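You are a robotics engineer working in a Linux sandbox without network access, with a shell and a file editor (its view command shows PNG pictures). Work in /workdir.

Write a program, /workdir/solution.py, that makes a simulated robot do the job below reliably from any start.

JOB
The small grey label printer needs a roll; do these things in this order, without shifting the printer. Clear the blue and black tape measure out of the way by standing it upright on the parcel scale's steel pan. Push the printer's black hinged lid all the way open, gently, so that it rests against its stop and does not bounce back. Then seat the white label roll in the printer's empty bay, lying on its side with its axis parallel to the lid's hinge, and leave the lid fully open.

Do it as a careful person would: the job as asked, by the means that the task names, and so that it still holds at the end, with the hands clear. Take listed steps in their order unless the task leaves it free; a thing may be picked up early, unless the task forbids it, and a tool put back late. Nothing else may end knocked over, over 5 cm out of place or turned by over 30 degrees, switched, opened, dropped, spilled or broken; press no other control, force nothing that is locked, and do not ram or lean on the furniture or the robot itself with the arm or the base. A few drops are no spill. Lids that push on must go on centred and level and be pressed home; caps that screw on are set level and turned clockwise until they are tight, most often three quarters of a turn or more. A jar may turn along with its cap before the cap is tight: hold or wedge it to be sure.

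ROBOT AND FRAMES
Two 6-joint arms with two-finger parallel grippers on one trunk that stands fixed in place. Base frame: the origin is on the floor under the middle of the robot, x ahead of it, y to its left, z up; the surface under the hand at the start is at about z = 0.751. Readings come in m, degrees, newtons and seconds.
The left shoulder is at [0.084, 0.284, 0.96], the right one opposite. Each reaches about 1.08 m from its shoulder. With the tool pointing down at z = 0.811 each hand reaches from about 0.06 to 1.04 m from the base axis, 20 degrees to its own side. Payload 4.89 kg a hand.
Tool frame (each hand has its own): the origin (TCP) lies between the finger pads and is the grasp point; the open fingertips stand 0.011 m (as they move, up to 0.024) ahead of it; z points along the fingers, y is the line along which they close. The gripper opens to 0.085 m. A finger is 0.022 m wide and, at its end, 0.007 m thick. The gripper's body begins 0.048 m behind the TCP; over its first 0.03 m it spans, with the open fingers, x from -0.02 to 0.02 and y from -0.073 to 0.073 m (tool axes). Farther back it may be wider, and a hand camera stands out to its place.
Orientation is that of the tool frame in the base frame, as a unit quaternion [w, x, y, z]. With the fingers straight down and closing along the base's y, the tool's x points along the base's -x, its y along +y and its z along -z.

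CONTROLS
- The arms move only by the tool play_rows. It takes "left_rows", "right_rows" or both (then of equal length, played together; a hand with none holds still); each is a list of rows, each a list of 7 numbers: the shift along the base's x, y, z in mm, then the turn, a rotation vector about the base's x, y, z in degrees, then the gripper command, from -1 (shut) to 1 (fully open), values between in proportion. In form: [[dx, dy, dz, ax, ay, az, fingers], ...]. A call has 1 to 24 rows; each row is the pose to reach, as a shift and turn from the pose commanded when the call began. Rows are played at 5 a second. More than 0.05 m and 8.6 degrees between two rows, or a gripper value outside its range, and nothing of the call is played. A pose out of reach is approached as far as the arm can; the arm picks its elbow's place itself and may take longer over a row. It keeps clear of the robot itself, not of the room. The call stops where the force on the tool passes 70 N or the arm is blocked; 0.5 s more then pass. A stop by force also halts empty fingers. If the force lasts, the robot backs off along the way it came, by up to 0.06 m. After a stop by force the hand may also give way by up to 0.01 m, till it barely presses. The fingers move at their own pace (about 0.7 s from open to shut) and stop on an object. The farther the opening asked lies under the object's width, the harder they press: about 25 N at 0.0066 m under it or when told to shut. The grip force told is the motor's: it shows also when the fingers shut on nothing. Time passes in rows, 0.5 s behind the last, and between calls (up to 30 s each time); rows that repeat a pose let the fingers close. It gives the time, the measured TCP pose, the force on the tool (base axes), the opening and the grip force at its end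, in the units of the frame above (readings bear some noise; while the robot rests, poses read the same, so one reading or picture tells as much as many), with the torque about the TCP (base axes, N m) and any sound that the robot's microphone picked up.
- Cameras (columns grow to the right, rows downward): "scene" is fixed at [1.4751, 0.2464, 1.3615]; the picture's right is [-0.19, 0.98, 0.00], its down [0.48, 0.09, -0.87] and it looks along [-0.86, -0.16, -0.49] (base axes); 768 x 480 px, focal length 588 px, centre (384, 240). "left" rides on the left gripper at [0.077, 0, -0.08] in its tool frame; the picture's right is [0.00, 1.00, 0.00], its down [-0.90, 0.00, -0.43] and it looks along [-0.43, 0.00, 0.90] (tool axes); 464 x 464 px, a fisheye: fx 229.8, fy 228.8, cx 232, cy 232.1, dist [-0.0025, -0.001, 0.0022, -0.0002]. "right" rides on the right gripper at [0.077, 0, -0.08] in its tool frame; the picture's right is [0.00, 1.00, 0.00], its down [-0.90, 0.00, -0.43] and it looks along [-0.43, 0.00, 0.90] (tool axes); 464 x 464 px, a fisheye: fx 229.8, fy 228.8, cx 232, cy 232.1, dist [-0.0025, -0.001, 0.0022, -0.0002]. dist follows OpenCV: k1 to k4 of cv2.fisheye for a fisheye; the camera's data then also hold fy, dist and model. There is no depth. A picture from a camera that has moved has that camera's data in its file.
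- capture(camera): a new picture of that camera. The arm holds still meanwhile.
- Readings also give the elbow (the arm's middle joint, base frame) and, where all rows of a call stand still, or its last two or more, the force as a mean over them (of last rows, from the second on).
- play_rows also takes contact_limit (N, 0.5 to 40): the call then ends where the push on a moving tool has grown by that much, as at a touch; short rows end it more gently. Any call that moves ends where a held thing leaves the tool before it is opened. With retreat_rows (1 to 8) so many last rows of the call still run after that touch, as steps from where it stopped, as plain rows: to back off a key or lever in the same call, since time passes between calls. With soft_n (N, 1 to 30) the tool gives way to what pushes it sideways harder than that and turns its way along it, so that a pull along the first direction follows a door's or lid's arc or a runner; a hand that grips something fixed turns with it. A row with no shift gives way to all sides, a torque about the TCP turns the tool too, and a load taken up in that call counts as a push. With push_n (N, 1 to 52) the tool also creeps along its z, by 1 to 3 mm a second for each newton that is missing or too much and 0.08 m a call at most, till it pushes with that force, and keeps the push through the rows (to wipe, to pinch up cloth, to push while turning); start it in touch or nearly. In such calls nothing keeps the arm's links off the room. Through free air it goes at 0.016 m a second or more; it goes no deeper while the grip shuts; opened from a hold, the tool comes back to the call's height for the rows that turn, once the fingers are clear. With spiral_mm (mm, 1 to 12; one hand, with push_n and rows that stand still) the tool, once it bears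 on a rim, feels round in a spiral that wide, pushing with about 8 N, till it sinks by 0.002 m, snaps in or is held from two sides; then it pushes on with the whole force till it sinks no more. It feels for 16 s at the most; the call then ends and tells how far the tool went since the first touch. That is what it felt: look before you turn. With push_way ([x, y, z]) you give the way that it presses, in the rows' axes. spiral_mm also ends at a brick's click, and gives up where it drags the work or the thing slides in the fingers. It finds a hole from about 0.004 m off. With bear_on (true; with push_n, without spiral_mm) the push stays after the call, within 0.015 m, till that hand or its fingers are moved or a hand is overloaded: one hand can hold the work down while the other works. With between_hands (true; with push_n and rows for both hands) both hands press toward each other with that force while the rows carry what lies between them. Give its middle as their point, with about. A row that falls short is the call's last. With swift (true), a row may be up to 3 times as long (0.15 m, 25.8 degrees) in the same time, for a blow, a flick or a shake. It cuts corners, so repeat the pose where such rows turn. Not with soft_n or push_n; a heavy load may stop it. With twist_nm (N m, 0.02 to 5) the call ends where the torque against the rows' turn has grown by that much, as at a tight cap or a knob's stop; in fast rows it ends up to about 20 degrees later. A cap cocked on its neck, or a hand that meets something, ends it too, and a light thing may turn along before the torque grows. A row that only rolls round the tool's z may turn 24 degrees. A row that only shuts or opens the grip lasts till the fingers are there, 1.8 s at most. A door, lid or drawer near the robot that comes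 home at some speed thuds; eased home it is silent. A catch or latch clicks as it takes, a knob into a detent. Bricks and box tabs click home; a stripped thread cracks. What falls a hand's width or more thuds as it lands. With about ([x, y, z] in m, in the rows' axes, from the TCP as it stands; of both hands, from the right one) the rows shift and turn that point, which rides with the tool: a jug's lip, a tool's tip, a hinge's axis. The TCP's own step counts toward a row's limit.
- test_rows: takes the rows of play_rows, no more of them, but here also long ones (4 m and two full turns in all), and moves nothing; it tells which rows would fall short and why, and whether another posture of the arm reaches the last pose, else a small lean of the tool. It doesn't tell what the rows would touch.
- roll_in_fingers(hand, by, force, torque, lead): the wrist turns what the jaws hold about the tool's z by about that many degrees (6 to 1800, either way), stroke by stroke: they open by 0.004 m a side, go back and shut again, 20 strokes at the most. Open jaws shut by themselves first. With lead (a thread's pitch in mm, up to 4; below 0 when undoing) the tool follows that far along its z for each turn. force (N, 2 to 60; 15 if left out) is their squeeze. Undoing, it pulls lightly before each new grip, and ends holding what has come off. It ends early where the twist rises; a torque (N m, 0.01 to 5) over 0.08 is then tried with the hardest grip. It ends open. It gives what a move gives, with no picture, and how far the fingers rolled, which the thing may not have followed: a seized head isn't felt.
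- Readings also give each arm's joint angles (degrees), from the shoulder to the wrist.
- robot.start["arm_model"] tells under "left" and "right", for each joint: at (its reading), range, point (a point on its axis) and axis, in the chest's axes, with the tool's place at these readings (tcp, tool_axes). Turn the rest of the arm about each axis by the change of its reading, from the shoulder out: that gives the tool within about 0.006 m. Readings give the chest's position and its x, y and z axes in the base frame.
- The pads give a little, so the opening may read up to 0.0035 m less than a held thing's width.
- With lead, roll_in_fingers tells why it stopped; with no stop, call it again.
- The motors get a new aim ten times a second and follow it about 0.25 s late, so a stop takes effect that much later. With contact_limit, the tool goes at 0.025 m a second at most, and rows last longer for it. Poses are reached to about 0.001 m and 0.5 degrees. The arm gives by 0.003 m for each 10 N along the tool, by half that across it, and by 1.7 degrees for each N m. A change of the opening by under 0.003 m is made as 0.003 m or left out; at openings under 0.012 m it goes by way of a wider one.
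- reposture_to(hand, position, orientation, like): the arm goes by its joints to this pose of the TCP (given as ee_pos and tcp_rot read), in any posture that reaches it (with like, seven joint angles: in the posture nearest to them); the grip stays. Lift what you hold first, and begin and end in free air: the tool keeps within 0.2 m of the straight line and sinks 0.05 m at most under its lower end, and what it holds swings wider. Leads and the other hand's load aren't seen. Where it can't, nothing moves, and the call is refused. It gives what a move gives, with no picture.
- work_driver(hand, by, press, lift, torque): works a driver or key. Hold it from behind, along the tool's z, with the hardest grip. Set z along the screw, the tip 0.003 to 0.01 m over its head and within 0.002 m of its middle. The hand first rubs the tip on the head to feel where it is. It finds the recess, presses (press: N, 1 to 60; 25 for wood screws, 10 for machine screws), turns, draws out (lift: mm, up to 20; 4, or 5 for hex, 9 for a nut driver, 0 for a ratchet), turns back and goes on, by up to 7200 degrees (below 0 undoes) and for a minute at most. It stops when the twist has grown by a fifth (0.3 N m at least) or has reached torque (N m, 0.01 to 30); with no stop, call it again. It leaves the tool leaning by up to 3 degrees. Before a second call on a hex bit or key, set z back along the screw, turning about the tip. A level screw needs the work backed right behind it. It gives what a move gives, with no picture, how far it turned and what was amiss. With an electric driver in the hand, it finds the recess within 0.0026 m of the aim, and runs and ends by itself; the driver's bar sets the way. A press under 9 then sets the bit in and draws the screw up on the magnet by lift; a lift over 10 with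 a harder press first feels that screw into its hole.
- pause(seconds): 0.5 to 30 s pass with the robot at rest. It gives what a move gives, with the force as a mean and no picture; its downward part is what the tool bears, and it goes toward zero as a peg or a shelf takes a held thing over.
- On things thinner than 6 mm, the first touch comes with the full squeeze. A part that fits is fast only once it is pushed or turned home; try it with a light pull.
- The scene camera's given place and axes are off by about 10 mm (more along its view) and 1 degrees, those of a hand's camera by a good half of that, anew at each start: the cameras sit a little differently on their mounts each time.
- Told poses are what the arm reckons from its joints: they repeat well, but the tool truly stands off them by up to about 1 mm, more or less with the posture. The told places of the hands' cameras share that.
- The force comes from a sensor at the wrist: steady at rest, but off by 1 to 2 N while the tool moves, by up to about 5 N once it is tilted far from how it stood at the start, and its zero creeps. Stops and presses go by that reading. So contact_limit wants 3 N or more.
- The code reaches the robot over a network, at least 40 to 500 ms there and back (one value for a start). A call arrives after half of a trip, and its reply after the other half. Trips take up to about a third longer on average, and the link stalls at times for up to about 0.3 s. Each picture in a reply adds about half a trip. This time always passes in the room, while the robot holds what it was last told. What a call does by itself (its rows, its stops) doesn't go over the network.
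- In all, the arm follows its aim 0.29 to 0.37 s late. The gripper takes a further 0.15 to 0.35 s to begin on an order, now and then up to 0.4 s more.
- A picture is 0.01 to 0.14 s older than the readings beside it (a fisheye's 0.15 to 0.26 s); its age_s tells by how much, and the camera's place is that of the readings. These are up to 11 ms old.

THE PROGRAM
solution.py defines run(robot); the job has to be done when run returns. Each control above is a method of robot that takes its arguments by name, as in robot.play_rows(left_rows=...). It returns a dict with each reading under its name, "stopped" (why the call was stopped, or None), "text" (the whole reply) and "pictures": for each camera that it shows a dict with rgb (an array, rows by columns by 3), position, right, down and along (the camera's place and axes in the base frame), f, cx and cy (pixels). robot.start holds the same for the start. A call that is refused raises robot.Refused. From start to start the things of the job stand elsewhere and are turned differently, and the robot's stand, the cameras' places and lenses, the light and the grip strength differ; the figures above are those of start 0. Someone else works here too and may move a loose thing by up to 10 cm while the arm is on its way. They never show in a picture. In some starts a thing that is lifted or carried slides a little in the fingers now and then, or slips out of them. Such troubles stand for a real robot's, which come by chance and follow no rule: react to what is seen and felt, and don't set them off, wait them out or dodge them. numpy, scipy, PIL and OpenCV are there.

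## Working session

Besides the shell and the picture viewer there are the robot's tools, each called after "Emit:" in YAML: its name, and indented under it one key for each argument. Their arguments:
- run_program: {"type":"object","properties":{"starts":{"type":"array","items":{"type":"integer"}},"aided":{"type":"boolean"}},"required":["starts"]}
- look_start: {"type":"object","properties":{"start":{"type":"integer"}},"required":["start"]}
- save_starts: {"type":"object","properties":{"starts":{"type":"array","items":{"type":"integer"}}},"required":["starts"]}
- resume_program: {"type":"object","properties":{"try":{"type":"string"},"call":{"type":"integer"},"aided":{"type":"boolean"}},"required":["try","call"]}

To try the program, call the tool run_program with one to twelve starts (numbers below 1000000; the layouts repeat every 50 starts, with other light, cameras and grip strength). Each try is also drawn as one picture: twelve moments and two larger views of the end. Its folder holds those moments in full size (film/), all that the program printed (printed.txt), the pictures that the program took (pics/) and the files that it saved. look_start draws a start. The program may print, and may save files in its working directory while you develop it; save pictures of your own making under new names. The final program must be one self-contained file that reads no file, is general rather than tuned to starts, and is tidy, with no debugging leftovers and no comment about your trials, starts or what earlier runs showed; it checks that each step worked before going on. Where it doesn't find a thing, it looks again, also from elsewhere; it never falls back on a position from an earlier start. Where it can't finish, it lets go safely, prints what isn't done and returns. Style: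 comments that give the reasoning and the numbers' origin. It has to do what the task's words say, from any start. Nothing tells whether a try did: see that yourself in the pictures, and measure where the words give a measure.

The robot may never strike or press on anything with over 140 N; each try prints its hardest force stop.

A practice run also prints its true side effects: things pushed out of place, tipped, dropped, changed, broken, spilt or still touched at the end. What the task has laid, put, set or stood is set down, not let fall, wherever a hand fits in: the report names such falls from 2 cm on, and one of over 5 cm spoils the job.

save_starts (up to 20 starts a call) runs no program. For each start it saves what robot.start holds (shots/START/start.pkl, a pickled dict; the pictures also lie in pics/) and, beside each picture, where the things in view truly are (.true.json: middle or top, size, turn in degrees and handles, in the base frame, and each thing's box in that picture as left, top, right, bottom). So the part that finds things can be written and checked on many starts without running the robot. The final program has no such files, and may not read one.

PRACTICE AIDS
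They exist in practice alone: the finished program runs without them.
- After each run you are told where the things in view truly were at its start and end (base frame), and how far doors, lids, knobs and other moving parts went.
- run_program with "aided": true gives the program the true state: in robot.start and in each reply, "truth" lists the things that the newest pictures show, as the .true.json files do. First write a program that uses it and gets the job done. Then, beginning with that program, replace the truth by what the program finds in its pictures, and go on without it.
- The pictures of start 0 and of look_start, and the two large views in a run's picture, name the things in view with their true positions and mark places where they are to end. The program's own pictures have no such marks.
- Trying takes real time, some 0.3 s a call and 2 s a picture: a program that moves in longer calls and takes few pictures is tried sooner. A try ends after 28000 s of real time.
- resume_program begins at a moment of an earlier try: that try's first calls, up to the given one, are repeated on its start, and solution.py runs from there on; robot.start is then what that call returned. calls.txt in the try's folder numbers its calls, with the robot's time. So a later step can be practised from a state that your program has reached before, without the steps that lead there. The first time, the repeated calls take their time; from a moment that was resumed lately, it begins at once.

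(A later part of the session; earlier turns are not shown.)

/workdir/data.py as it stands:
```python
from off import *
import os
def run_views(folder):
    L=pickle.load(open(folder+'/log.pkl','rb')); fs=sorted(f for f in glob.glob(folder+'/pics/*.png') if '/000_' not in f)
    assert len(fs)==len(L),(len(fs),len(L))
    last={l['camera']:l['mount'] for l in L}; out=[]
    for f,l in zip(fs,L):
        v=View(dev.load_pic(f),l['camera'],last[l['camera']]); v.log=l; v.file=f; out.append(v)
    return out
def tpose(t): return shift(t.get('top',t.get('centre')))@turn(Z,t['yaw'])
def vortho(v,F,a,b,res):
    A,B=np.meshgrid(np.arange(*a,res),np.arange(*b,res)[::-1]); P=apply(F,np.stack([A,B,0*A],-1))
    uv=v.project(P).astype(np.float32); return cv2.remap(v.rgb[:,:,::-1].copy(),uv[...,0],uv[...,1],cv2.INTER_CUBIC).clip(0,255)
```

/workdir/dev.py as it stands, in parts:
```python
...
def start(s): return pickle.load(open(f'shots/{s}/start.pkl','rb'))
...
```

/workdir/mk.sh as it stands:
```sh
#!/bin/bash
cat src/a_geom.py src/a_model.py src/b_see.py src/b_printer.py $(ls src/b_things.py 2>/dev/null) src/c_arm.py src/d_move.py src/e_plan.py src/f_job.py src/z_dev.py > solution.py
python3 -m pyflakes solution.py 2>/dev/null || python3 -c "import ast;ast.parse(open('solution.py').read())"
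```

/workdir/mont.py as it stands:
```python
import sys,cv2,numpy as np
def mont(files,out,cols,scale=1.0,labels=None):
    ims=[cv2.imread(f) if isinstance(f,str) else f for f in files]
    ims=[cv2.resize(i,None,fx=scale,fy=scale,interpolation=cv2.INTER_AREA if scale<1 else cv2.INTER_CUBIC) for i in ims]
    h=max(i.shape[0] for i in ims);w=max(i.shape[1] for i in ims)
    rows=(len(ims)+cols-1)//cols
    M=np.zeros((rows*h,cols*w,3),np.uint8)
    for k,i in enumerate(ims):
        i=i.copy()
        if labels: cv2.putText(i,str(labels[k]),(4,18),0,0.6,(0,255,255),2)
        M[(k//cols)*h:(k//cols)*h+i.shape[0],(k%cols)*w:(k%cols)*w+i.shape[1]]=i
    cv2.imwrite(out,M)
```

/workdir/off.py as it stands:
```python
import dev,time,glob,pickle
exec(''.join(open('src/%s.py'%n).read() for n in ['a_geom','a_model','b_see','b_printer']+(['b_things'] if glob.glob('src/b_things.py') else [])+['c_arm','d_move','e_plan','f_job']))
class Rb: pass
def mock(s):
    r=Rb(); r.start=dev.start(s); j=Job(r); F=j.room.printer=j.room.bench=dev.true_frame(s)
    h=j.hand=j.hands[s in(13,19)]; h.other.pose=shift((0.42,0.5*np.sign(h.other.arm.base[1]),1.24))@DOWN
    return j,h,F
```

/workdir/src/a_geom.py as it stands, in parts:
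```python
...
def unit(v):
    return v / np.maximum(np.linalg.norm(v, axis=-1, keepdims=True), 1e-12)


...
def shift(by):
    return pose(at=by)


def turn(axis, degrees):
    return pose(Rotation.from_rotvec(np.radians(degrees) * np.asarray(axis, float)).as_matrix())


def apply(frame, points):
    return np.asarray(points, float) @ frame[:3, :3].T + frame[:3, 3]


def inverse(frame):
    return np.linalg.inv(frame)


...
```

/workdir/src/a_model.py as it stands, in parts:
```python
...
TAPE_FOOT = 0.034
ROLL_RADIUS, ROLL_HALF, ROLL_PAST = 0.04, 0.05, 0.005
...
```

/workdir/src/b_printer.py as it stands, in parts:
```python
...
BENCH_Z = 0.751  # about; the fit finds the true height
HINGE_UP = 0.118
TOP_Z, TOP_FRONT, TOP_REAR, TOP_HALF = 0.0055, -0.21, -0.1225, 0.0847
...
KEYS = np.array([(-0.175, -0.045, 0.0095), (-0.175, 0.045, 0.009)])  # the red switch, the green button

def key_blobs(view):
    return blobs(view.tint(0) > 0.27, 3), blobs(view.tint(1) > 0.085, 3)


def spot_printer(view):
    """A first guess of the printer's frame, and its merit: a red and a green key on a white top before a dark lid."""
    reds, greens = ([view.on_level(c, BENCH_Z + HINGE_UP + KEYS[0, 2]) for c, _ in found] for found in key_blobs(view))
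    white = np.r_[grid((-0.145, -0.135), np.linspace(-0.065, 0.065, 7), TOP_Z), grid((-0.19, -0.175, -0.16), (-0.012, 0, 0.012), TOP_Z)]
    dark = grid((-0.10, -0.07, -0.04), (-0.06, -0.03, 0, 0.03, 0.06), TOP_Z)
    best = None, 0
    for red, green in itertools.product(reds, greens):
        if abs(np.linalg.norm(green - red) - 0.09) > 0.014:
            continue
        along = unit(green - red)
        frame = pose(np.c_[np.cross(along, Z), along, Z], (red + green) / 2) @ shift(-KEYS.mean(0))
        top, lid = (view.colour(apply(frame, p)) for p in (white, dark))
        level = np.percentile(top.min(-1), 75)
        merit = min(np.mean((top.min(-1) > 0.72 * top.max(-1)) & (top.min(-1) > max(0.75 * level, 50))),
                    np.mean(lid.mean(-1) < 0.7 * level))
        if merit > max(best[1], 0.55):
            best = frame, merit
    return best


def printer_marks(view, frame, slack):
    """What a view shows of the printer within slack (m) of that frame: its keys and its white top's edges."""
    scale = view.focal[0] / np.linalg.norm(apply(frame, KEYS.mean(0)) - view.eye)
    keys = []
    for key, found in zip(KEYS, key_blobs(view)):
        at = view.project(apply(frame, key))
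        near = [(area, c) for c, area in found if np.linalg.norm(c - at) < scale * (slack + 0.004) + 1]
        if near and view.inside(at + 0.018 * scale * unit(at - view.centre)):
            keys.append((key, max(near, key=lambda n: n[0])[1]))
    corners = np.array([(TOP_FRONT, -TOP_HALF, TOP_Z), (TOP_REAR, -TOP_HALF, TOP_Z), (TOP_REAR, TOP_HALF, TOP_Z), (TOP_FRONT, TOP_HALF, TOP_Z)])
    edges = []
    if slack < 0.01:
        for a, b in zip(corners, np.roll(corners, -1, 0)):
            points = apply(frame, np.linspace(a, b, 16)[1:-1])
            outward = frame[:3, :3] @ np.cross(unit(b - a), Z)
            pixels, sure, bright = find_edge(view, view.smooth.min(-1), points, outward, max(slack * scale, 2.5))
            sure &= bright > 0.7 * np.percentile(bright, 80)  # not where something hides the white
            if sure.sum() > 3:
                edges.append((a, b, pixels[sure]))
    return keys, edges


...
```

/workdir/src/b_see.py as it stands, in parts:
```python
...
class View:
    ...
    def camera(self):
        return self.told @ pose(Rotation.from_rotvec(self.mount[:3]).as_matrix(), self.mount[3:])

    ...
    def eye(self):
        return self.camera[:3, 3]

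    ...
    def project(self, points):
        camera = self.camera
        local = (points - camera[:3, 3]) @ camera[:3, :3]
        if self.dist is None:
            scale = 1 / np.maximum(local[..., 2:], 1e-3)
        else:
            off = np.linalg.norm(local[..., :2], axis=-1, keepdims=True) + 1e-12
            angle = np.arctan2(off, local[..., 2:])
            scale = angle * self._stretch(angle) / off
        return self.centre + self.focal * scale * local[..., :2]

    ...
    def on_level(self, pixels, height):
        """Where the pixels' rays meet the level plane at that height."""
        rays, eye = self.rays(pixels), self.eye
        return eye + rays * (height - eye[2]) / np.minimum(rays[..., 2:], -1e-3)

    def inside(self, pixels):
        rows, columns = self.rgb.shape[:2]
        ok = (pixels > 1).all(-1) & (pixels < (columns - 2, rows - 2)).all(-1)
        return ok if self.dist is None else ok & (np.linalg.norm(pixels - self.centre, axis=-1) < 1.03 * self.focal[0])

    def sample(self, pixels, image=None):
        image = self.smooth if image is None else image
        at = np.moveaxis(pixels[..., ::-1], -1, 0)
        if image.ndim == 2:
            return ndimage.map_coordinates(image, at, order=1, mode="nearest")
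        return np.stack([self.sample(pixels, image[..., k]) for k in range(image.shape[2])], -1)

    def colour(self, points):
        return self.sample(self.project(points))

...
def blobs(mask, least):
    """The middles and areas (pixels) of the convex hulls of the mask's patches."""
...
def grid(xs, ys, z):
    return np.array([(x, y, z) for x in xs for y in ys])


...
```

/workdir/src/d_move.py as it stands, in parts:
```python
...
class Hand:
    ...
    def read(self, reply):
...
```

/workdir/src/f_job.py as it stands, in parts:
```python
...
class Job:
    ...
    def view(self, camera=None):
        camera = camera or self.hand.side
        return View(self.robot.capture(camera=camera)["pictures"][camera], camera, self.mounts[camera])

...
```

View /workdir/m.png

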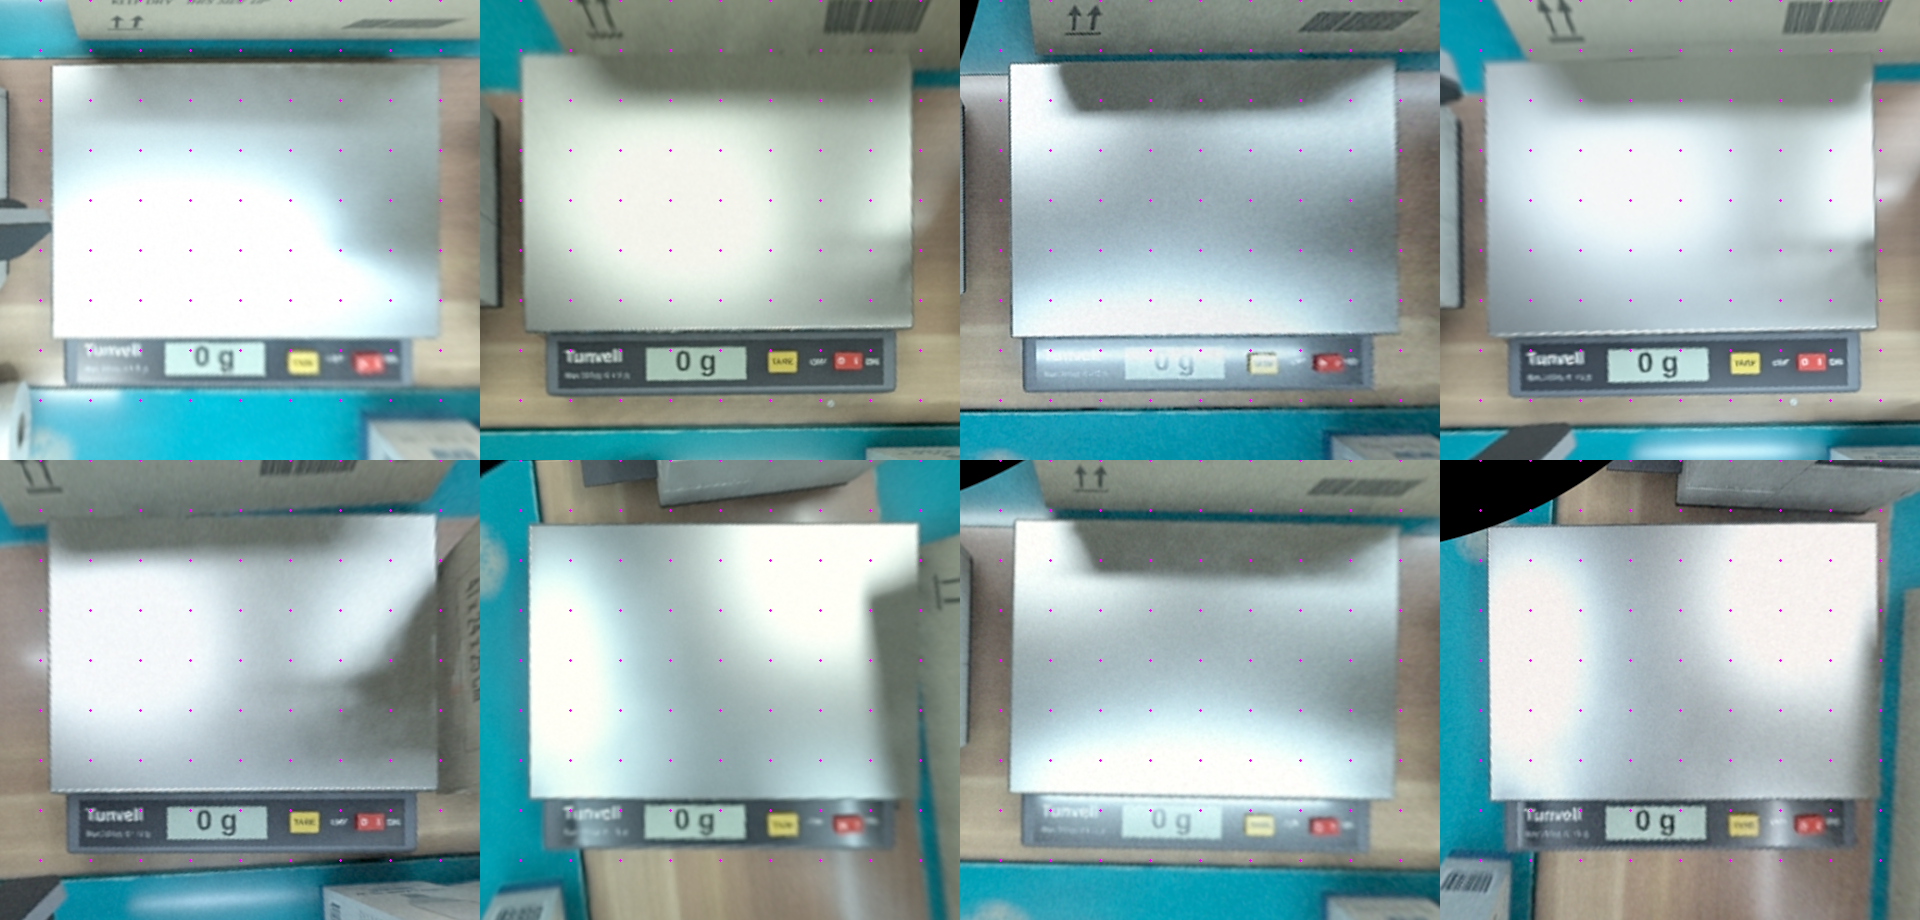

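```bash
cd /workdir && cp -r src src_v1 && python3 - <<'E'
import re
s=open('src/b_see.py').read()
s=s.replace('''        return ok if self.dist is None else ok & (np.linalg.norm(pixels - self.centre, axis=-1) < 1.03 * self.focal[0])
''','''        if self.dist is None:
            return ok
        across, down = np.moveaxis((pixels - self.centre) / self.focal, -1, 0)
        gripper = down > np.where(abs(across) > 0.3, 0.17, 0.63)  # the open fingers, and the palm between them
        return ok & ~gripper & (np.hypot(across, down) < 1.03)
''')
s=s.replace('''    def inside(self, pixels):
''','''    def inside(self, pixels):
        """Whether the pixels show the room, and neither the lens's rim nor the gripper."""
''')
open('src/b_see.py','w').write(s)
s=open('src/b_printer.py').read()
a=s.index('def spot_printer'); b=s.index('def printer_marks')
s=s[:a]+'''def spot_keys(view, found, keys, height, pale, dark):
    """The frame, at that height, of a machine known by two coloured keys, and its merit (0 if not seen).

    Of all pairs of blobs that lie the right distance apart, that one counts which has the pale
    and the dark points where they belong.
    """
    places = [[view.on_level(c, height + key[2]) for c, _ in some] for some, key in zip(found, keys)]
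    best = None, 0
    for a, b in itertools.product(*places):
        ratio = complex(*(b - a)[:2]) / complex(*(keys[1] - keys[0])[:2])
        if abs(abs(ratio) - 1) > 0.155:
            continue
        frame = shift((a + b) / 2) @ turn(Z, np.angle(ratio, deg=True)) @ shift(-keys.mean(0))
        light, shade = (view.colour(apply(frame, p)) for p in (pale, dark))
        level = np.percentile(light.min(-1), 75)
        merit = min(np.mean((light.min(-1) > 0.72 * light.max(-1)) & (light.min(-1) > max(0.75 * level, 50))),
                    np.mean(shade.mean(-1) < 0.7 * level))
        if merit > max(best[1], 0.55):
            best = frame, merit
    return best


def spot_printer(view):
    """A red and a green key on a white top before a dark lid."""
    top = np.r_[grid((-0.145, -0.135), np.linspace(-0.065, 0.065, 7), TOP_Z), grid((-0.19, -0.175, -0.16), (-0.012, 0, 0.012), TOP_Z)]
    lid = grid((-0.10, -0.07, -0.04), (-0.06, -0.03, 0, 0.03, 0.06), TOP_Z)
    return spot_keys(view, key_blobs(view), KEYS, BENCH_Z + HINGE_UP, top, lid)


def spot_pan(view, height):
    """A yellow and a red key in line with a pale display, on the dark panel before the pan."""
    red, green, blue = np.moveaxis(view.smooth, -1, 0)
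    yellow = (green - blue > 0.33 * (green + 15)) & (abs(red - green) < 0.2 * green) & (green > 70)
    display = grid((-0.066, -0.058, 0.010, 0.017), (-0.171, -0.164, -0.157), -0.012)
    panel = grid((-0.088, 0.037, 0.095), (-0.182, -0.176, -0.15), -0.012)
    return spot_keys(view, (blobs(yellow, 15), key_blobs(view)[0]), SCALE_KEYS, height, display, panel)


'''+s[b:]
s=s.replace('''

def key_blobs''','''SCALE_KEYS = np.array([(0.062, -0.164, -0.0095), (0.127, -0.164, -0.011)])  # tare, the switch; from the pan's middle


def key_blobs''',1)
open('src/b_printer.py','w').write(s)
E
cat > src/b_things.py <<'E'


# ---------------------------------------------------------------- finding the loose things and the lid

def placed(frames, points):
    """The points in each of many frames."""
    return points @ frames[:, :3, :3].transpose(0, 2, 1) + frames[:, None, :3, 3]


def outline_contrast(view, image, bodies, margin):
    """For each convex body (given by its corners): by what share the image is brighter a margin (m)
    inside its outline than as far outside. What is out of sight counts as no contrast."""
    rays = bodies - view.eye
    middle = rays.mean(1, keepdims=True)
    ahead = unit(middle)
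    rays = rays * (middle * ahead).sum(-1, keepdims=True) / np.maximum((rays * ahead).sum(-1, keepdims=True), 0.01)
    right = unit(np.cross(view.camera[:3, 1], ahead))
    ways = np.cos(ROUND)[:, None] * right + np.sin(ROUND)[:, None] * np.cross(ahead, right)
    hull = np.take_along_axis(rays, (ways @ rays.transpose(0, 2, 1)).argmax(-1)[..., None], 1)
    sides = np.roll(hull, -1, 1) - hull
    points = view.eye + hull + np.linspace(0.1, 0.9, 4)[:, None, None, None] * sides
    pixels = [view.project(points + out * margin * unit(np.cross(sides, ahead))) for out in (-1, 1)]
    inner, outer = (view.sample(p, image) for p in pixels)
    contrast = (inner - outer) / (np.maximum(inner, outer) + 20) * view.inside(pixels[1])
    return np.average(contrast.mean(0), 1, np.linalg.norm(sides, axis=-1))


ROUND = np.radians(np.arange(0, 360, 15))


class Thing:
    """A loose thing, found by trying out places for its model in the pictures."""

    def refine(self, views, frame, spreads):
        """Shifts and turns the frame at random, ever less, going on from the best tries each time."""
        dice = np.random.default_rng(0)
        frames = frame[None]
        for spread in spreads:
            tries = frames[dice.integers(len(frames), size=500 if spread > 0.01 else 150)]
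            tries[:, :3, 3] += dice.normal(size=(len(tries), 3)) * spread * (1, 1, 0.6)
            turns = Rotation.from_rotvec(np.outer(dice.normal(size=len(tries)), Z) * (3 if spread > 0.01 else 30 * spread))
            tries[:, :3, :3] = turns.as_matrix() @ tries[:, :3, :3]
            tries = np.r_[frames, tries]
            frames = tries[np.argsort(-sum(self.rate(view, tries, spread)[0] for view in views))[:8]]
        return frames[0]

    def merit(self, views, frame):
        """How well the frame fits the view that it fits worst; 1 is just good enough."""
        return min(self.rate(view, frame[None], 0.002)[1][0] for view in views)

    def spot(self, views, levels, near=None):
        """Likely frames, the best first: from each patch of its colour, on each level, in each attitude."""
        seeds = []
        for (pixel, _), level in itertools.product(sorted(self.patches(views[-1]), key=lambda b: -b[1])[:8], levels):
            seed = views[-1].on_level(pixel, level + 0.04)
            if near(seed) and all(np.linalg.norm(seed - s) > 0.035 for s in seeds):
                seeds.append(seed)
        frames = [self.refine(views, shift(seed) @ rest, (0.016, 0.008, 0.005, 0.003)) for seed in seeds for rest in self.rests]
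        frames.sort(key=lambda f: -self.merit(views, f))
        frames = [self.refine(views, f, FINE) for f in frames[:4]]
        return sorted(frames, key=lambda f: -self.merit(views, f))


FINE = (0.004, 0.003, 0.002, 0.0012, 0.0007, 0.0004)


class Tape(Thing):
    """Its frame has x along its length toward the hook, y through its faces and z up from its foot."""

    name = "tape measure"
    box = (-0.036, 0.036, -0.017, 0.017, -TAPE_FOOT, TAPE_FOOT)
    rests = np.eye(4), turn(X, 90), turn(X, -90)

    def __init__(self):
        """Its skin as patches: place, normal times area, and whether blue or black."""
        step, patches = 0.0045, []
        for x, z, side in itertools.product(*[step * np.arange(-7, 8)] * 2, (-1, 1)):
            label, clip = side < 0 and abs(x) < 0.0195 and abs(z) < 0.0115, side > 0 and abs(x) < 0.01 and z < 0.02
            if (np.hypot(x, z) < 0.033 or z < 0) and not clip:
                patches.append((x, 0.017 * side, z, *(side * step ** 2 * Y), np.hypot(x, z) < 0.0272 and not label))
        for angle, y in itertools.product(range(-88, 89, 8), step * np.arange(-3.5, 4)):
            out = apply(turn(Y, angle), Z)
            if abs(y) > 0.015:  # the discs stand 1.5 mm proud
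                patches.append((*(0.027 * out + 0.017 * np.sign(y) * Y), *(0.0015 * step * out), True))
            else:
                slider = 30 < angle < 57 and abs(y) < 0.008
                patches.append((*((0.036 if slider else 0.033) * out + y * Y), *(step ** 2 * out), slider))
        patches = np.array(patches)
        self.points, self.normals, self.blue = patches[:, :3] - 0.0025 * X, patches[:, 3:6], patches[:, 6] > 0

    @staticmethod
    @functools.lru_cache(maxsize=8)
    def colours(view):
        """How surely each pixel is blue (and not the mat's cyan), and how surely it is not black."""
        red, green, blue = np.moveaxis(view.smooth, -1, 0)
        is_blue = np.interp((blue - green - 0.3 * abs(green - red)) / (blue + 15), (0.13, 0.25), (0, 1))
        light = np.interp(view.smooth.max(-1) / np.percentile(view.smooth, 97), (0.4, 0.7), (0, 1))
        return is_blue, np.maximum(is_blue, light)

    def patches(self, view):
        return blobs(self.colours(view)[0] > 0.7, 12)

    def rate(self, view, frames, spread):
        points = placed(frames, self.points)
        sight = view.eye - points
        pixels = view.project(points)
        facing = (self.normals @ frames[:, :3, :3].transpose(0, 2, 1) * sight).sum(-1)
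        area = np.maximum(facing, 0) * view.focal[0] ** 2 / np.linalg.norm(sight, axis=-1) ** 3 * view.inside(pixels)
        is_blue, not_black = self.colours(view)
        hits = (area[:, self.blue] * (2 * view.sample(pixels[:, self.blue], is_blue) - 0.7)).sum(1)
        hits -= (area[:, ~self.blue] * view.sample(pixels[:, ~self.blue], not_black)).sum(1) * 0.5
        return hits, hits / (area[:, self.blue].sum(1) + 30)


class Roll(Thing):
    """Its frame has x along its axis."""

    name = "roll"
    box = (-ROLL_HALF, ROLL_HALF, -ROLL_RADIUS, ROLL_RADIUS, -ROLL_RADIUS, ROLL_RADIUS)
    rests = np.eye(4), turn(Y, 90)
    rims = np.array([(x, ROLL_RADIUS * np.cos(a), ROLL_RADIUS * np.sin(a)) for x in (-ROLL_HALF, ROLL_HALF) for a in ROUND])

    @staticmethod
    @functools.lru_cache(maxsize=8)
    def whiteness(view):
        return view.smooth.min(-1)

    def patches(self, view):
        white = self.whiteness(view)
        mask = (white > 0.72 * view.smooth.max(-1)) & (white > 0.5 * np.percentile(white, 99))
        return [b for b in blobs(ndimage.binary_opening(mask, iterations=5), 400) if b[1] < 40000]

    def rate(self, view, frames, spread):
        contrast = outline_contrast(view, self.whiteness(view), placed(frames, self.rims), max(spread, 0.001))
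        return contrast, contrast
E
cat > t22.py <<'E'
from data import *
import sys
tape,roll=Tape(),Roll(); print(len(tape.points))
def err(f,T,m=360):
    D=inverse(T)@f; return '%s y%.1f up%.0f'%((D[:3,3]*1000).round(1),(np.degrees(np.arctan2(D[1,0],D[0,0]))+m/2)%m-m/2,D[2,2])
for f in ['runs/017_start13']+['runs/018_start%d'%s for s in (22,51,35,5,37,8,27)]:
    V=run_views(f)[-14:]; F=V[5].log['printer']; print(f)
    lv=F[2,3]+np.array([-0.118,-0.057,0.006])
    T=V[5].log['truth']; fr,m=spot_pan(V[5],lv[1]); print('  pan',m and err(fr,tpose(T['scale platter'])),m)
    for name,th,ids in (('tape measure',tape,[0,1,2,3,4]),('tape measure',tape,[0]),('tape measure',tape,[7]),('label roll',roll,[9]),('label roll',roll,[9,10])):
        vs=[V[i] for i in ids]; T=tpose(vs[-1].log['truth'][name]); t=time.time()
        R=th.spot(vs,lv,lambda p:np.linalg.norm(p-T[:3,3])<(0.1 if len(ids)>1 else 0.45))
        if not R: print('  ',name[:5],ids,'none'); continue
        oth=[round(th.merit(vs,r),2) for r in R[1:] if np.linalg.norm((r-T)[:3,3])>0.04 or abs(r[2,2])<.5]
        print('  ',name[:5],ids,err(R[0],T,360 if th is tape else 180),np.round([th.merit([v],R[0]) for v in vs],2),'others',np.array(oth),'%.1fs'%(time.time()-t))
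        if len(ids)>1:
            vs=vs+[V[6 if th is tape else 11]]; r=th.refine(vs,R[0],FINE); print('        near',err(r,T,360 if th is tape else 180),round(th.merit(vs[-1:],r),2))
E
python3 t22.py
```

```text
526
runs/017_start13
  pan [ 4.7  3.6 -0.8] y-1.6 up1 1.0
   tape  [0, 1, 2, 3, 4] [ 0.5 -1.1  0.8] y0.8 up1 [0.22 0.78 1.01 0.85 0.91] others [-0.53 -0.53 -0.59] 6.5s
        near [ 0.6 -0.9  0.6] y-0.1 up1 0.76
   tape  [0] [ 0.2 -1.3  4.4] y-0.4 up1 [0.29] others [ 0.07  0.07 -0.12] 2.4s
   tape  [7] [ 41.7 -18.2 -78. ] y-6.9 up1 [0.27] others [0.24] 2.1s
   label [9] [3.2 0.2 5.6] y1.1 up1 [0.39] others [0.34 0.29 0.28] 1.1s
   label [9, 10] none
runs/018_start22
  pan [-3.1 -0.1  0.7] y1.1 up1 1.0
   tape  [0, 1, 2, 3, 4] [ 0.4 -1.   0.8] y1.7 up1 [0.59 0.42 0.13 0.86 0.74] others [-0.5  -0.68 -0.96] 4.8s
        near [ 0.4 -0.8  1.1] y1.3 up1 0.45
   tape  [0] [ -3.9  37.1 -89.8] y95.7 up0 [0.67] others [0.6  0.59] 2.0s
   tape  [7] none
   label [9] [ 2.7 -2.2 13.5] y-0.6 up1 [0.61] others [0.32 0.29] 0.8s
   label [9, 10] [ 0.6 -0.   6.4] y0.2 up1 [0.57 0.7 ] others [0.26 0.17] 0.4s
        near [1.3 0.  4. ] y0.4 up1 0.69
runs/018_start51
  pan 0 0
   tape  [0, 1, 2, 3, 4] [0.3 0.6 0.2] y0.2 up1 [0.87 0.8  0.98 0.78 0.92] others [-0.22 -0.39] 6.1s
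        near [0.3 0.6 0.2] y0.2 up1 0.99
   tape  [0] [ -2.7  12.9 -50.8] y93.7 up0 [0.97] others [0.86] 2.2s
   tape  [7] [ 0.7 -3.4  3.3] y1.7 up1 [0.79] others [0.5  0.48] 1.8s
   label [9] [ 1.3  4.9 12.3] y0.2 up1 [0.73] others [0.35 0.32] 1.0s
   label [9, 10] [0.7 0.7 5.4] y0.5 up1 [0.66 0.73] others [0.22 0.12] 0.4s
        near [-0.2  0.7  2.3] y0.5 up1 0.7
runs/018_start35
  pan [-0.1 -0.7  2.1] y0.9 up1 1.0
   tape  [0, 1, 2, 3, 4] [-0.7 -2.4  5.1] y2.8 up1 [0.98 0.8  0.99 0.91 0.97] others [-0.03 -0.04] 6.2s
        near [-1.2 -1.7  4.6] y4.0 up1 0.69
   tape  [0] [-4.1 10.2 -5.8] y5.7 up1 [0.96] others [0.78 0.73] 2.1s
   tape  [7] [1.5 0.3 1.1] y2.1 up1 [0.37] others [0.22 0.21] 1.8s
   label [9] [-10.4  -6.7  20.4] y2.5 up1 [0.66] others [0.43 0.28] 0.7s
   label [9, 10] [-2.1 -1.7 10.9] y1.4 up1 [0.49 0.76] others [0.26 0.18] 0.4s
        near [-1.8 -0.6  5.7] y1.6 up1 0.86
runs/018_start5
  pan [0.7 1.3 0.3] y0.2 up1 1.0
   tape  [0, 1, 2, 3, 4] [ 1.6 -1.7  2.2] y2.5 up1 [1.01 0.7  0.97 0.91 0.98] others [-0.01 -0.11] 5.9s
        near [ 1.  -1.1  1.4] y3.7 up1 0.73
   tape  [0] [ 0.7  1.4 -0.8] y2.4 up1 [1.] others [0.75 0.74] 2.0s
   tape  [7] [ 0.8 -0.5  0.9] y-0.2 up1 [0.84] others [0.51] 2.0s
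   label [9] [ 2.8  5.5 13. ] y0.2 up1 [0.69] others [0.39 0.29] 0.8s
   label [9, 10] [0.8 0.7 5.1] y0.1 up1 [0.6  0.78] others [0.22 0.19] 0.4s
        near [1.2 0.6 3.7] y0.3 up1 0.83
runs/018_start37
  pan [1.3 1.4 0.3] y-0.7 up1 1.0
   tape  [0, 1, 2, 3, 4] [ 2.1 -1.3  2.4] y1.4 up1 [0.89 0.44 0.8  0.9  0.97] others [-0.33 -0.36] 5.9s
        near [ 2.  -1.   2.1] y0.9 up1 0.51
   tape  [0] [ 1.5  1.7 -0.4] y-0.5 up1 [0.91] others [0.78 0.77] 2.0s
   tape  [7] [ 0.6  2.3 -3.8] y-0.4 up1 [0.41] others [0.28 0.26] 1.4s
   label [9] [-2.9 -6.7 18.6] y-0.5 up1 [0.7] others [0.36 0.34] 0.5s
   label [9, 10] [-0.7  0.7  3.6] y-0.2 up1 [0.57 0.67] others [0.28 0.17 0.14] 0.5s
        near [-2.5  0.3  3.4] y-0.2 up1 0.74
runs/018_start8
  pan 0 0
   tape  [0, 1, 2, 3, 4] [ 2.8 -1.   0.8] y0.9 up1 [0.78 0.97 0.68 0.88 0.89] others [-0.07 -0.1 ] 7.3s
        near [ 2.1 -0.2  0. ] y-0.1 up1 0.92
   tape  [0] [ 1.5 -4.8  8.5] y-0.5 up1 [0.79] others [0.54] 2.0s
   tape  [7] [ 0.8 -3.1  2.8] y-1.1 up1 [0.65] others [0.47 0.46] 1.7s
   label [9] [ 6.9  6.4 12.5] y-0.9 up1 [0.56] others [0.42 0.39 0.37] 0.9s
   label [9, 10] [-0.7 -0.1  5. ] y-2.0 up1 [0.31 0.73] others [0.22 0.21] 0.4s
        near [ 0.7 -0.3  2.8] y-1.1 up1 0.75
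runs/018_start27
  pan [4.4 3.1 0.4] y-1.7 up1 0.6666666666666666
   tape  [0, 1, 2, 3, 4] [ 0.2 -1.5  1.7] y2.1 up1 [1.01 0.64 0.81 1.02 0.96] others [-0.04 -0.04] 5.9s
        near [ 0.3 -0.9  1.6] y0.7 up1 0.81
   tape  [0] [ 1.4 -5.8  4.9] y-0.0 up1 [0.99] others [0.64 0.62 0.6 ] 2.0s
   tape  [7] [ 1.7 -1.  -0.6] y1.1 up1 [0.34] others [0.12 0.09] 1.8s
   label [9] [3.4 1.1 9.8] y-0.0 up1 [0.66] others [0.35 0.32] 0.4s
   label [9, 10] [0.2 0.1 5.1] y-0.2 up1 [0.58 0.72] others [0.29 0.17] 0.4s
        near [ 0.1 -0.1  3.6] y0.7 up1 0.78
```

```bash
cd /workdir && cat > t23.py <<'E'
from data import *
tape=Tape(); ims=[]
for f in ['runs/017_start13']+['runs/018_start%d'%s for s in (22,51,35,5,37,8,27)]:
    V=run_views(f)[-14:]; F=V[5].log['printer']
    w=np.median([v.colour(apply(F,(-0.14,0,0.0055))) for v in V[:5]],0); print(f,w.round(),(w/w.mean()).round(2),'mat',V[9].colour(apply(F,(-0.62,-0.05,-0.118))).round())
    for i in (0,2,7):
        v=V[i]; T=tpose(v.log['truth']['tape measure']); P=apply(T,tape.points); s=unit(v.eye-P); a=np.maximum((tape.normals@T[:3,:3].T*s).sum(1),0); c=v.colour(P)
        ok=a>0.3*0.0045**2
        print('   ',i,np.median(c[ok&tape.blue],0).round(),np.median(c[ok&~tape.blue],0).round(),np.percentile(v.smooth,97).round(),(ok&tape.blue).sum())
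        p=v.project(T[:3,3]); ims.append(cv2.resize(cv2.getRectSubPix(v.rgb[:,:,::-1].astype(np.uint8),(130,130),tuple(p)),(234,234)))
dev.mont(ims[0::3]+ims[1::3]+ims[2::3],'m.png',8)
E
python3 t23.py 2>/dev/null
```

```text
(no output)
```

View /workdir/m.png

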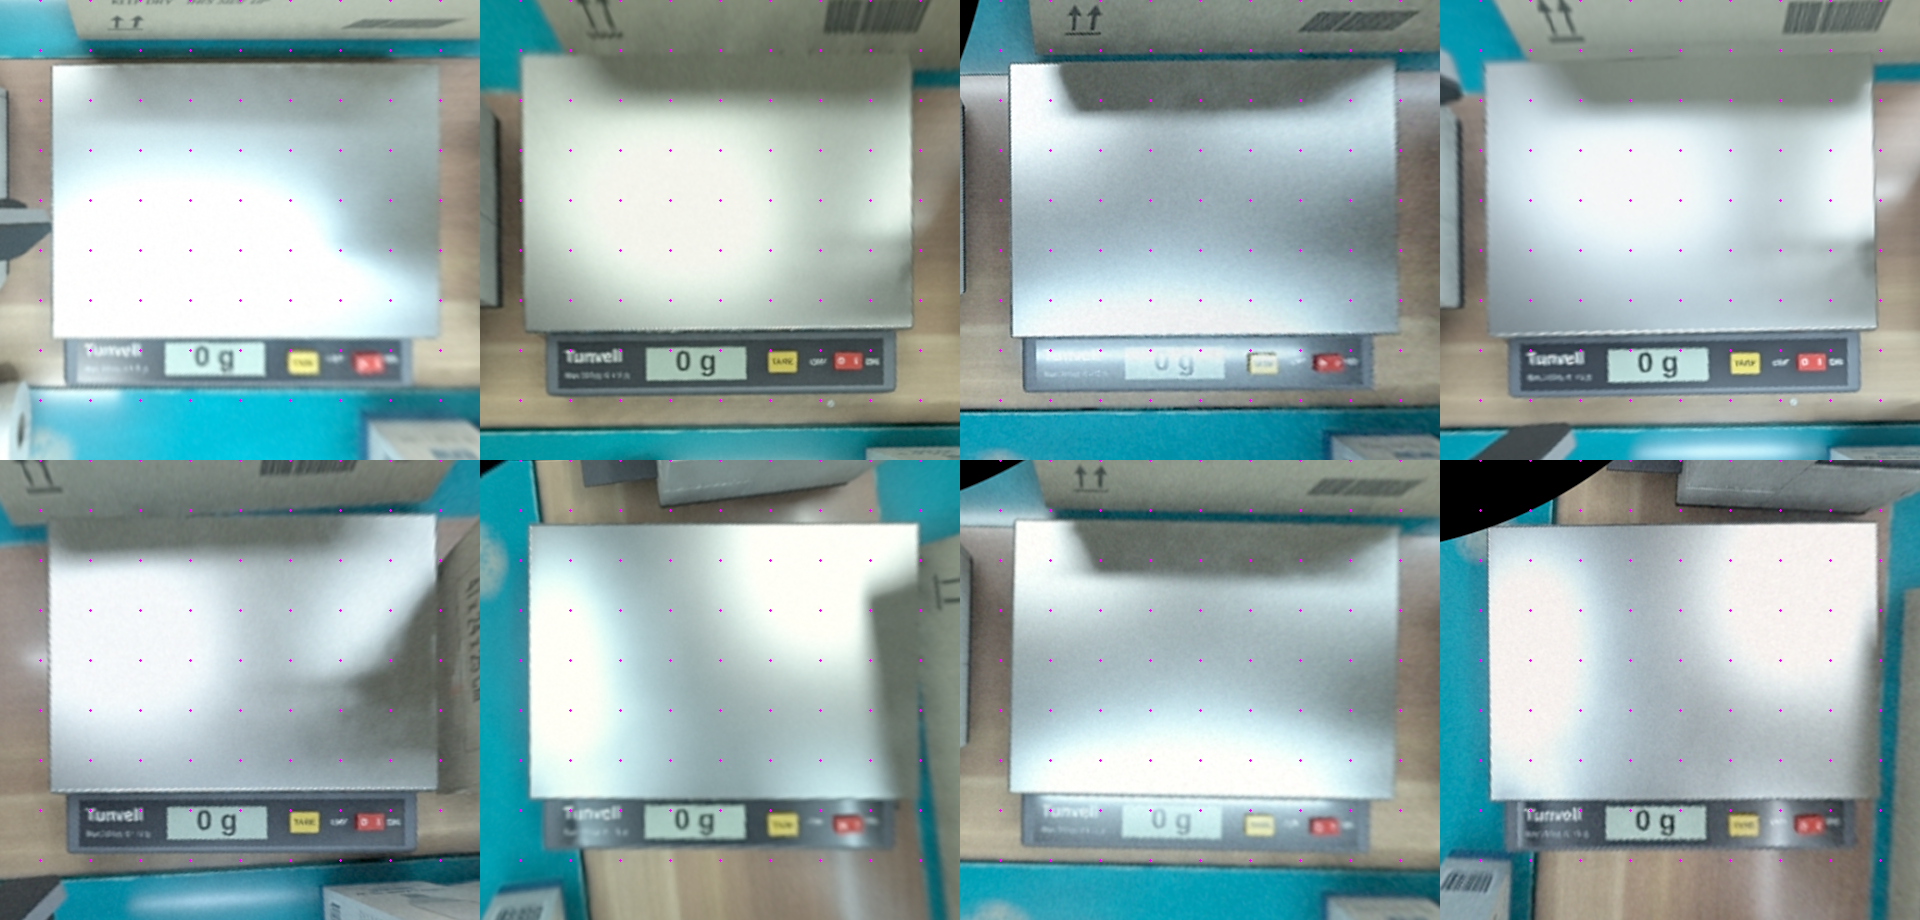

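```bash
cd /workdir && sed -i 's/(-0.14,0,0.0055)))/[(-0.14,0,0.0055)]))[0]/; s/(-0.62,-0.05,-0.118)))/[(-0.62,-0.05,-0.118)]))[0]/; s/v.rgb\[:,:,::-1\].astype(np.uint8)/np.ascontiguousarray(v.rgb[:,:,::-1]).astype(np.uint8)/' t23.py && python3 -W ignore t23.py
```

```text
runs/017_start13 [254. 254. 254.] [1. 1. 1.] mat [ 31. 167. 198.]
    0 [ 78. 106. 144.] [89. 99. 99.] 255.0 19
    2 [ 51.  78. 128.] [45. 58. 66.] 255.0 68
    7 [ 70.  95. 131.] [80. 92. 94.] 255.0 9
runs/018_start22 [182. 204. 191.] [0.95 1.06 0.99] mat [  0. 108. 122.]
    0 [23. 40. 62.] [28. 35. 37.] 201.0 84
    2 [48. 68. 83.] [44. 48. 43.] 214.0 21
    7 [ 67.  86. 106.] [63. 71. 66.] 236.0 20
runs/018_start51 [169. 197. 205.] [0.89 1.03 1.08] mat [  1. 106. 133.]
    0 [34. 55. 94.] [32. 41. 51.] 226.0 84
    2 [37. 61. 98.] [32. 42. 47.] 198.0 84
    7 [27. 42. 70.] [35. 44. 54.] 253.0 80
runs/018_start35 [192. 219. 226.] [0.91 1.03 1.06] mat [157. 212. 224.]
    0 [ 42.  63. 101.] [40. 49. 60.] 251.0 84
    2 [35. 55. 94.] [33. 40. 47.] 244.0 80
    7 [43. 60. 87.] [57. 73. 82.] 243.0 84
runs/018_start5 [184. 207. 215.] [0.91 1.03 1.06] mat [  0. 123. 155.]
    0 [35. 54. 87.] [34. 44. 52.] 225.0 84
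    2 [31. 51. 87.] [31. 41. 46.] 216.0 80
    7 [ 61.  87. 140.] [65. 77. 83.] 244.0 26
runs/018_start37 [177. 206. 198.] [0.91 1.06 1.02] mat [183. 210. 206.]
    0 [30. 47. 73.] [33. 43. 47.] 202.0 84
    2 [28. 44. 67.] [23. 31. 36.] 223.0 84
    7 [ 57.  89. 131.] [63. 73. 71.] 242.0 21
runs/018_start8 [194. 226. 226.] [0.9  1.05 1.05] mat [ 12. 131. 157.]
    0 [35. 56. 88.] [40. 52. 60.] 233.0 84
    2 [ 57.  78. 120.] [55. 60. 60.] 240.0 25
    7 [32. 49. 76.] [41. 51. 60.] 254.0 79
runs/018_start27 [193. 209. 211.] [0.94 1.02 1.03] mat [ 19. 134. 161.]
    0 [37. 55. 88.] [33. 41. 48.] 217.0 84
    2 [32. 46. 76.] [30. 37. 48.] 237.0 86
    7 [ 66.  88. 134.] [74. 82. 85.] 254.0 18
```

View /workdir/m.png

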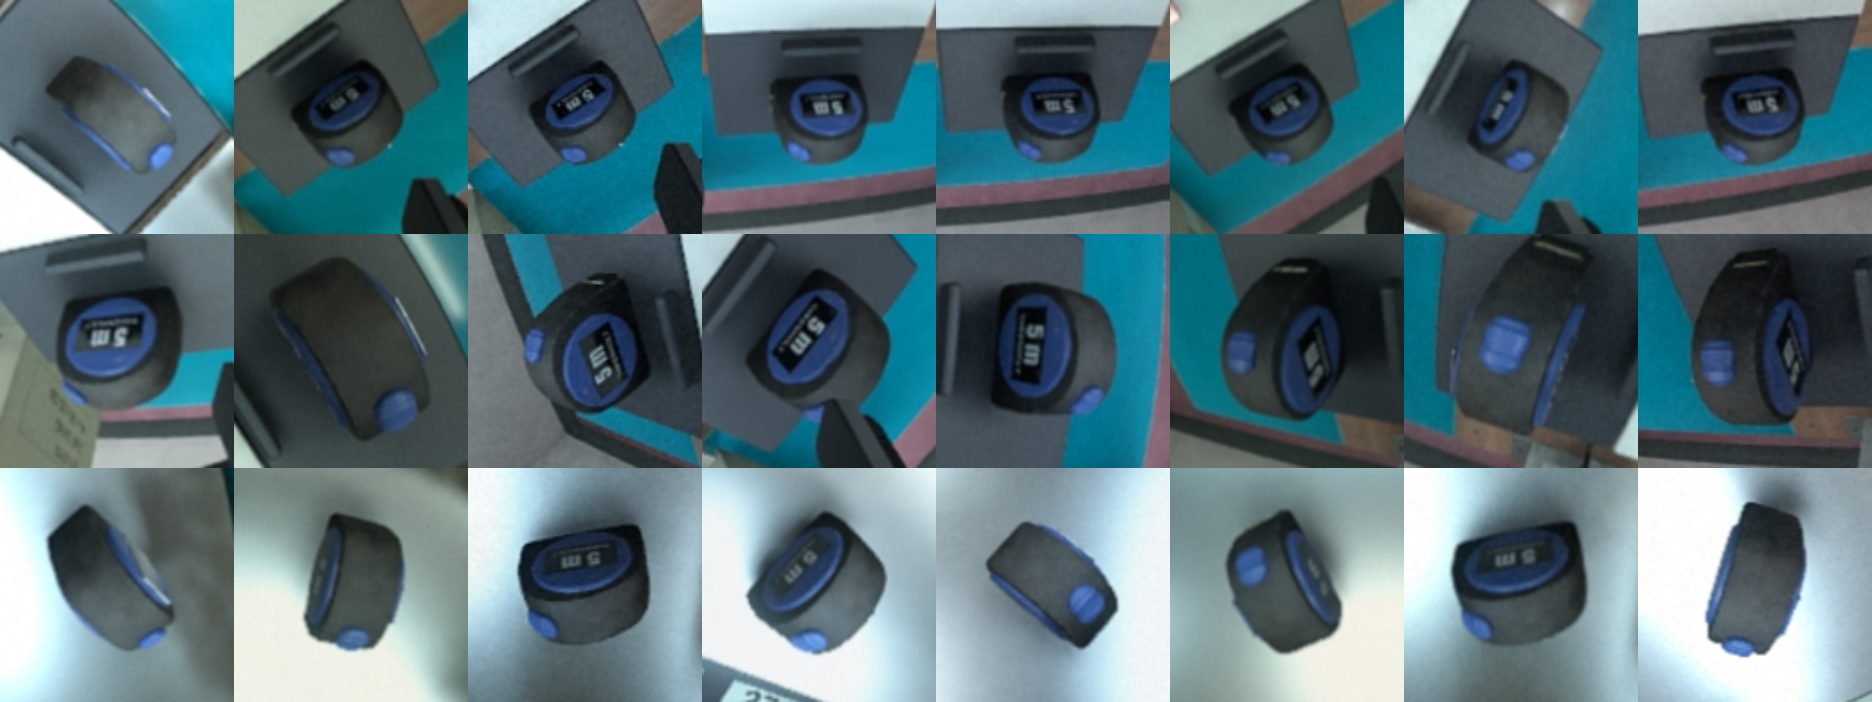

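```bash
cd /workdir && grep -h "tape down\|seat\|touch" runs/018_*/notes.txt | cut -c1-110; sed -n 20,28p runs/018_start22/calls.txt | cut -c1-260; python3 - <<'E'
import dev
print(dev.start(3)['text'][-300:]); print([k for k in dev.start(3)])
E
```

```text
#24 63s tape down lid -0.0 [0. 0. 0.] F [ 0.3  0.4 -2.5] gap 0.032 28.6 0.0203
#34 88s touch lid -0.0 [0. 0. 0.] F [0.  0.  0.6] gap 0.0704 0.1 -0.0005
#75 171s seat lid 100.0 [0. 0. 0.] F [ 0.7 -0.5 -4.8] gap 0.08 28.8 0.0003
#24 60s tape down lid -0.0 [0. 0. 0.] F [-0.3  0.3 -0.3] gap 0.032 31.8 0.0009
#32 76s touch lid -0.0 [0. 0. 0.] F [0.3 0.6 2.3] gap 0.0704 0.1 -0.0004
#67 143s seat lid 100.0 [-2. -6.  0.] F [-3.   0.3 -3.9] gap 0.08 31.8 0.0134
#23 51s tape down lid -0.0 [0. 0. 0.] F [-0.9 -0.2 -1.3] gap 0.0318 24.6 0.0
#32 74s touch lid -0.0 [0. 0. 0.] F [-0.4 -0.4  1.2] gap 0.07 0.2 -0.0017
#85 165s seat lid -0.0 [10. 16.  0.] F [-0.1 -0.4 -3.7] gap 0.0791 22.7 0.0529
#26 67s tape down lid -0.0 [0. 0. 0.] F [-0.6 -0.  -1.9] gap 0.0318 43.3 -0.0007
#35 87s touch lid -0.0 [0. 0. 0.] F [-0.7 -0.2  1.6] gap 0.07 0.4 -0.0002
#74 168s seat lid 100.0 [-1. -4.  0.] F [-0.2  0.1 -3.6] gap 0.0801 43.5 0.0
#23 56s tape down lid -0.0 [0. 0. 0.] F [-1.1 -0.9 -2.9] gap 0.032 42.8 0.002
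#31 76s touch lid -0.0 [0. 0. 0.] F [-1.5  0.   0.5] gap 0.0704 0.6 -0.0001
#84 177s seat lid 87.7 [10. 18.  0.] F [-0.6  0.3 -4.1] gap 0.08 42.1 0.0232
#23 54s tape down lid -0.0 [0. 0. 0.] F [-0.3 -0.8 -2.5] gap 0.032 28.6 0.0003
#31 73s touch lid -0.0 [0. 0. 0.] F [ 0.1 -1.4  0.4] gap 0.0704 0.4 0.0002
#72 154s seat lid 100.0 [ 0. -1.  0.] F [-0.3 -1.6 -2.2] gap 0.0795 27.9 0.0002
#23 54s tape down lid -0.0 [0. 0. 0.] F [-0.2  0.  -1.8] gap 0.032 37.9 0.0004
#31 72s touch lid -0.0 [0. 0. 0.] F [ 0.5 -0.1  1.3] gap 0.0704 0.5 -0.001
#69 151s seat lid 100.0 [-1. -8.  0.] F [-0.1 -0.1 -4.2] gap 0.08 37.9 0.0022
20 53.9 s play_rows
21 55.5 s play_rows
22 59.9 s play_rows
23 61.6 s play_rows
24 62.9 s play_rows
25 65.2 s play_rows
26 66.6 s play_rows
27 72.4 s play_rows
28 74.0 s play_rows
, 0.0, 0.0]
right_ft_torque: [0.0, 0.0, 0.0]
right_finger_gap: 0.0851
right_finger_force: 0.1
right_joint angles: [22.3, -0.1, 0.0, 83.5, 83.4, 90.0, 22.3]
right_elbow: [0.0569, -0.4141, 1.3851]
chest position: [-0.0001, 0.0001, 0.9599]
chest axes: [[1.0, 0.0, 0.0], [0.0, 1.0, 0.0], [0.0, 0.0, 1.0]]
['stopped', 'text', 'time_s', 'left_ee_pos', 'left_tcp_rot', 'left_force', 'left_ft_torque', 'left_finger_gap', 'left_finger_force', 'left_joint angles', 'left_elbow', 'right_ee_pos', 'right_tcp_rot', 'right_force', 'right_ft_torque', 'right_finger_gap', 'right_finger_force', 'right_joint angles', 'right_elbow', 'chest position', 'chest axes', 'pictures', 'arm_model']
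```

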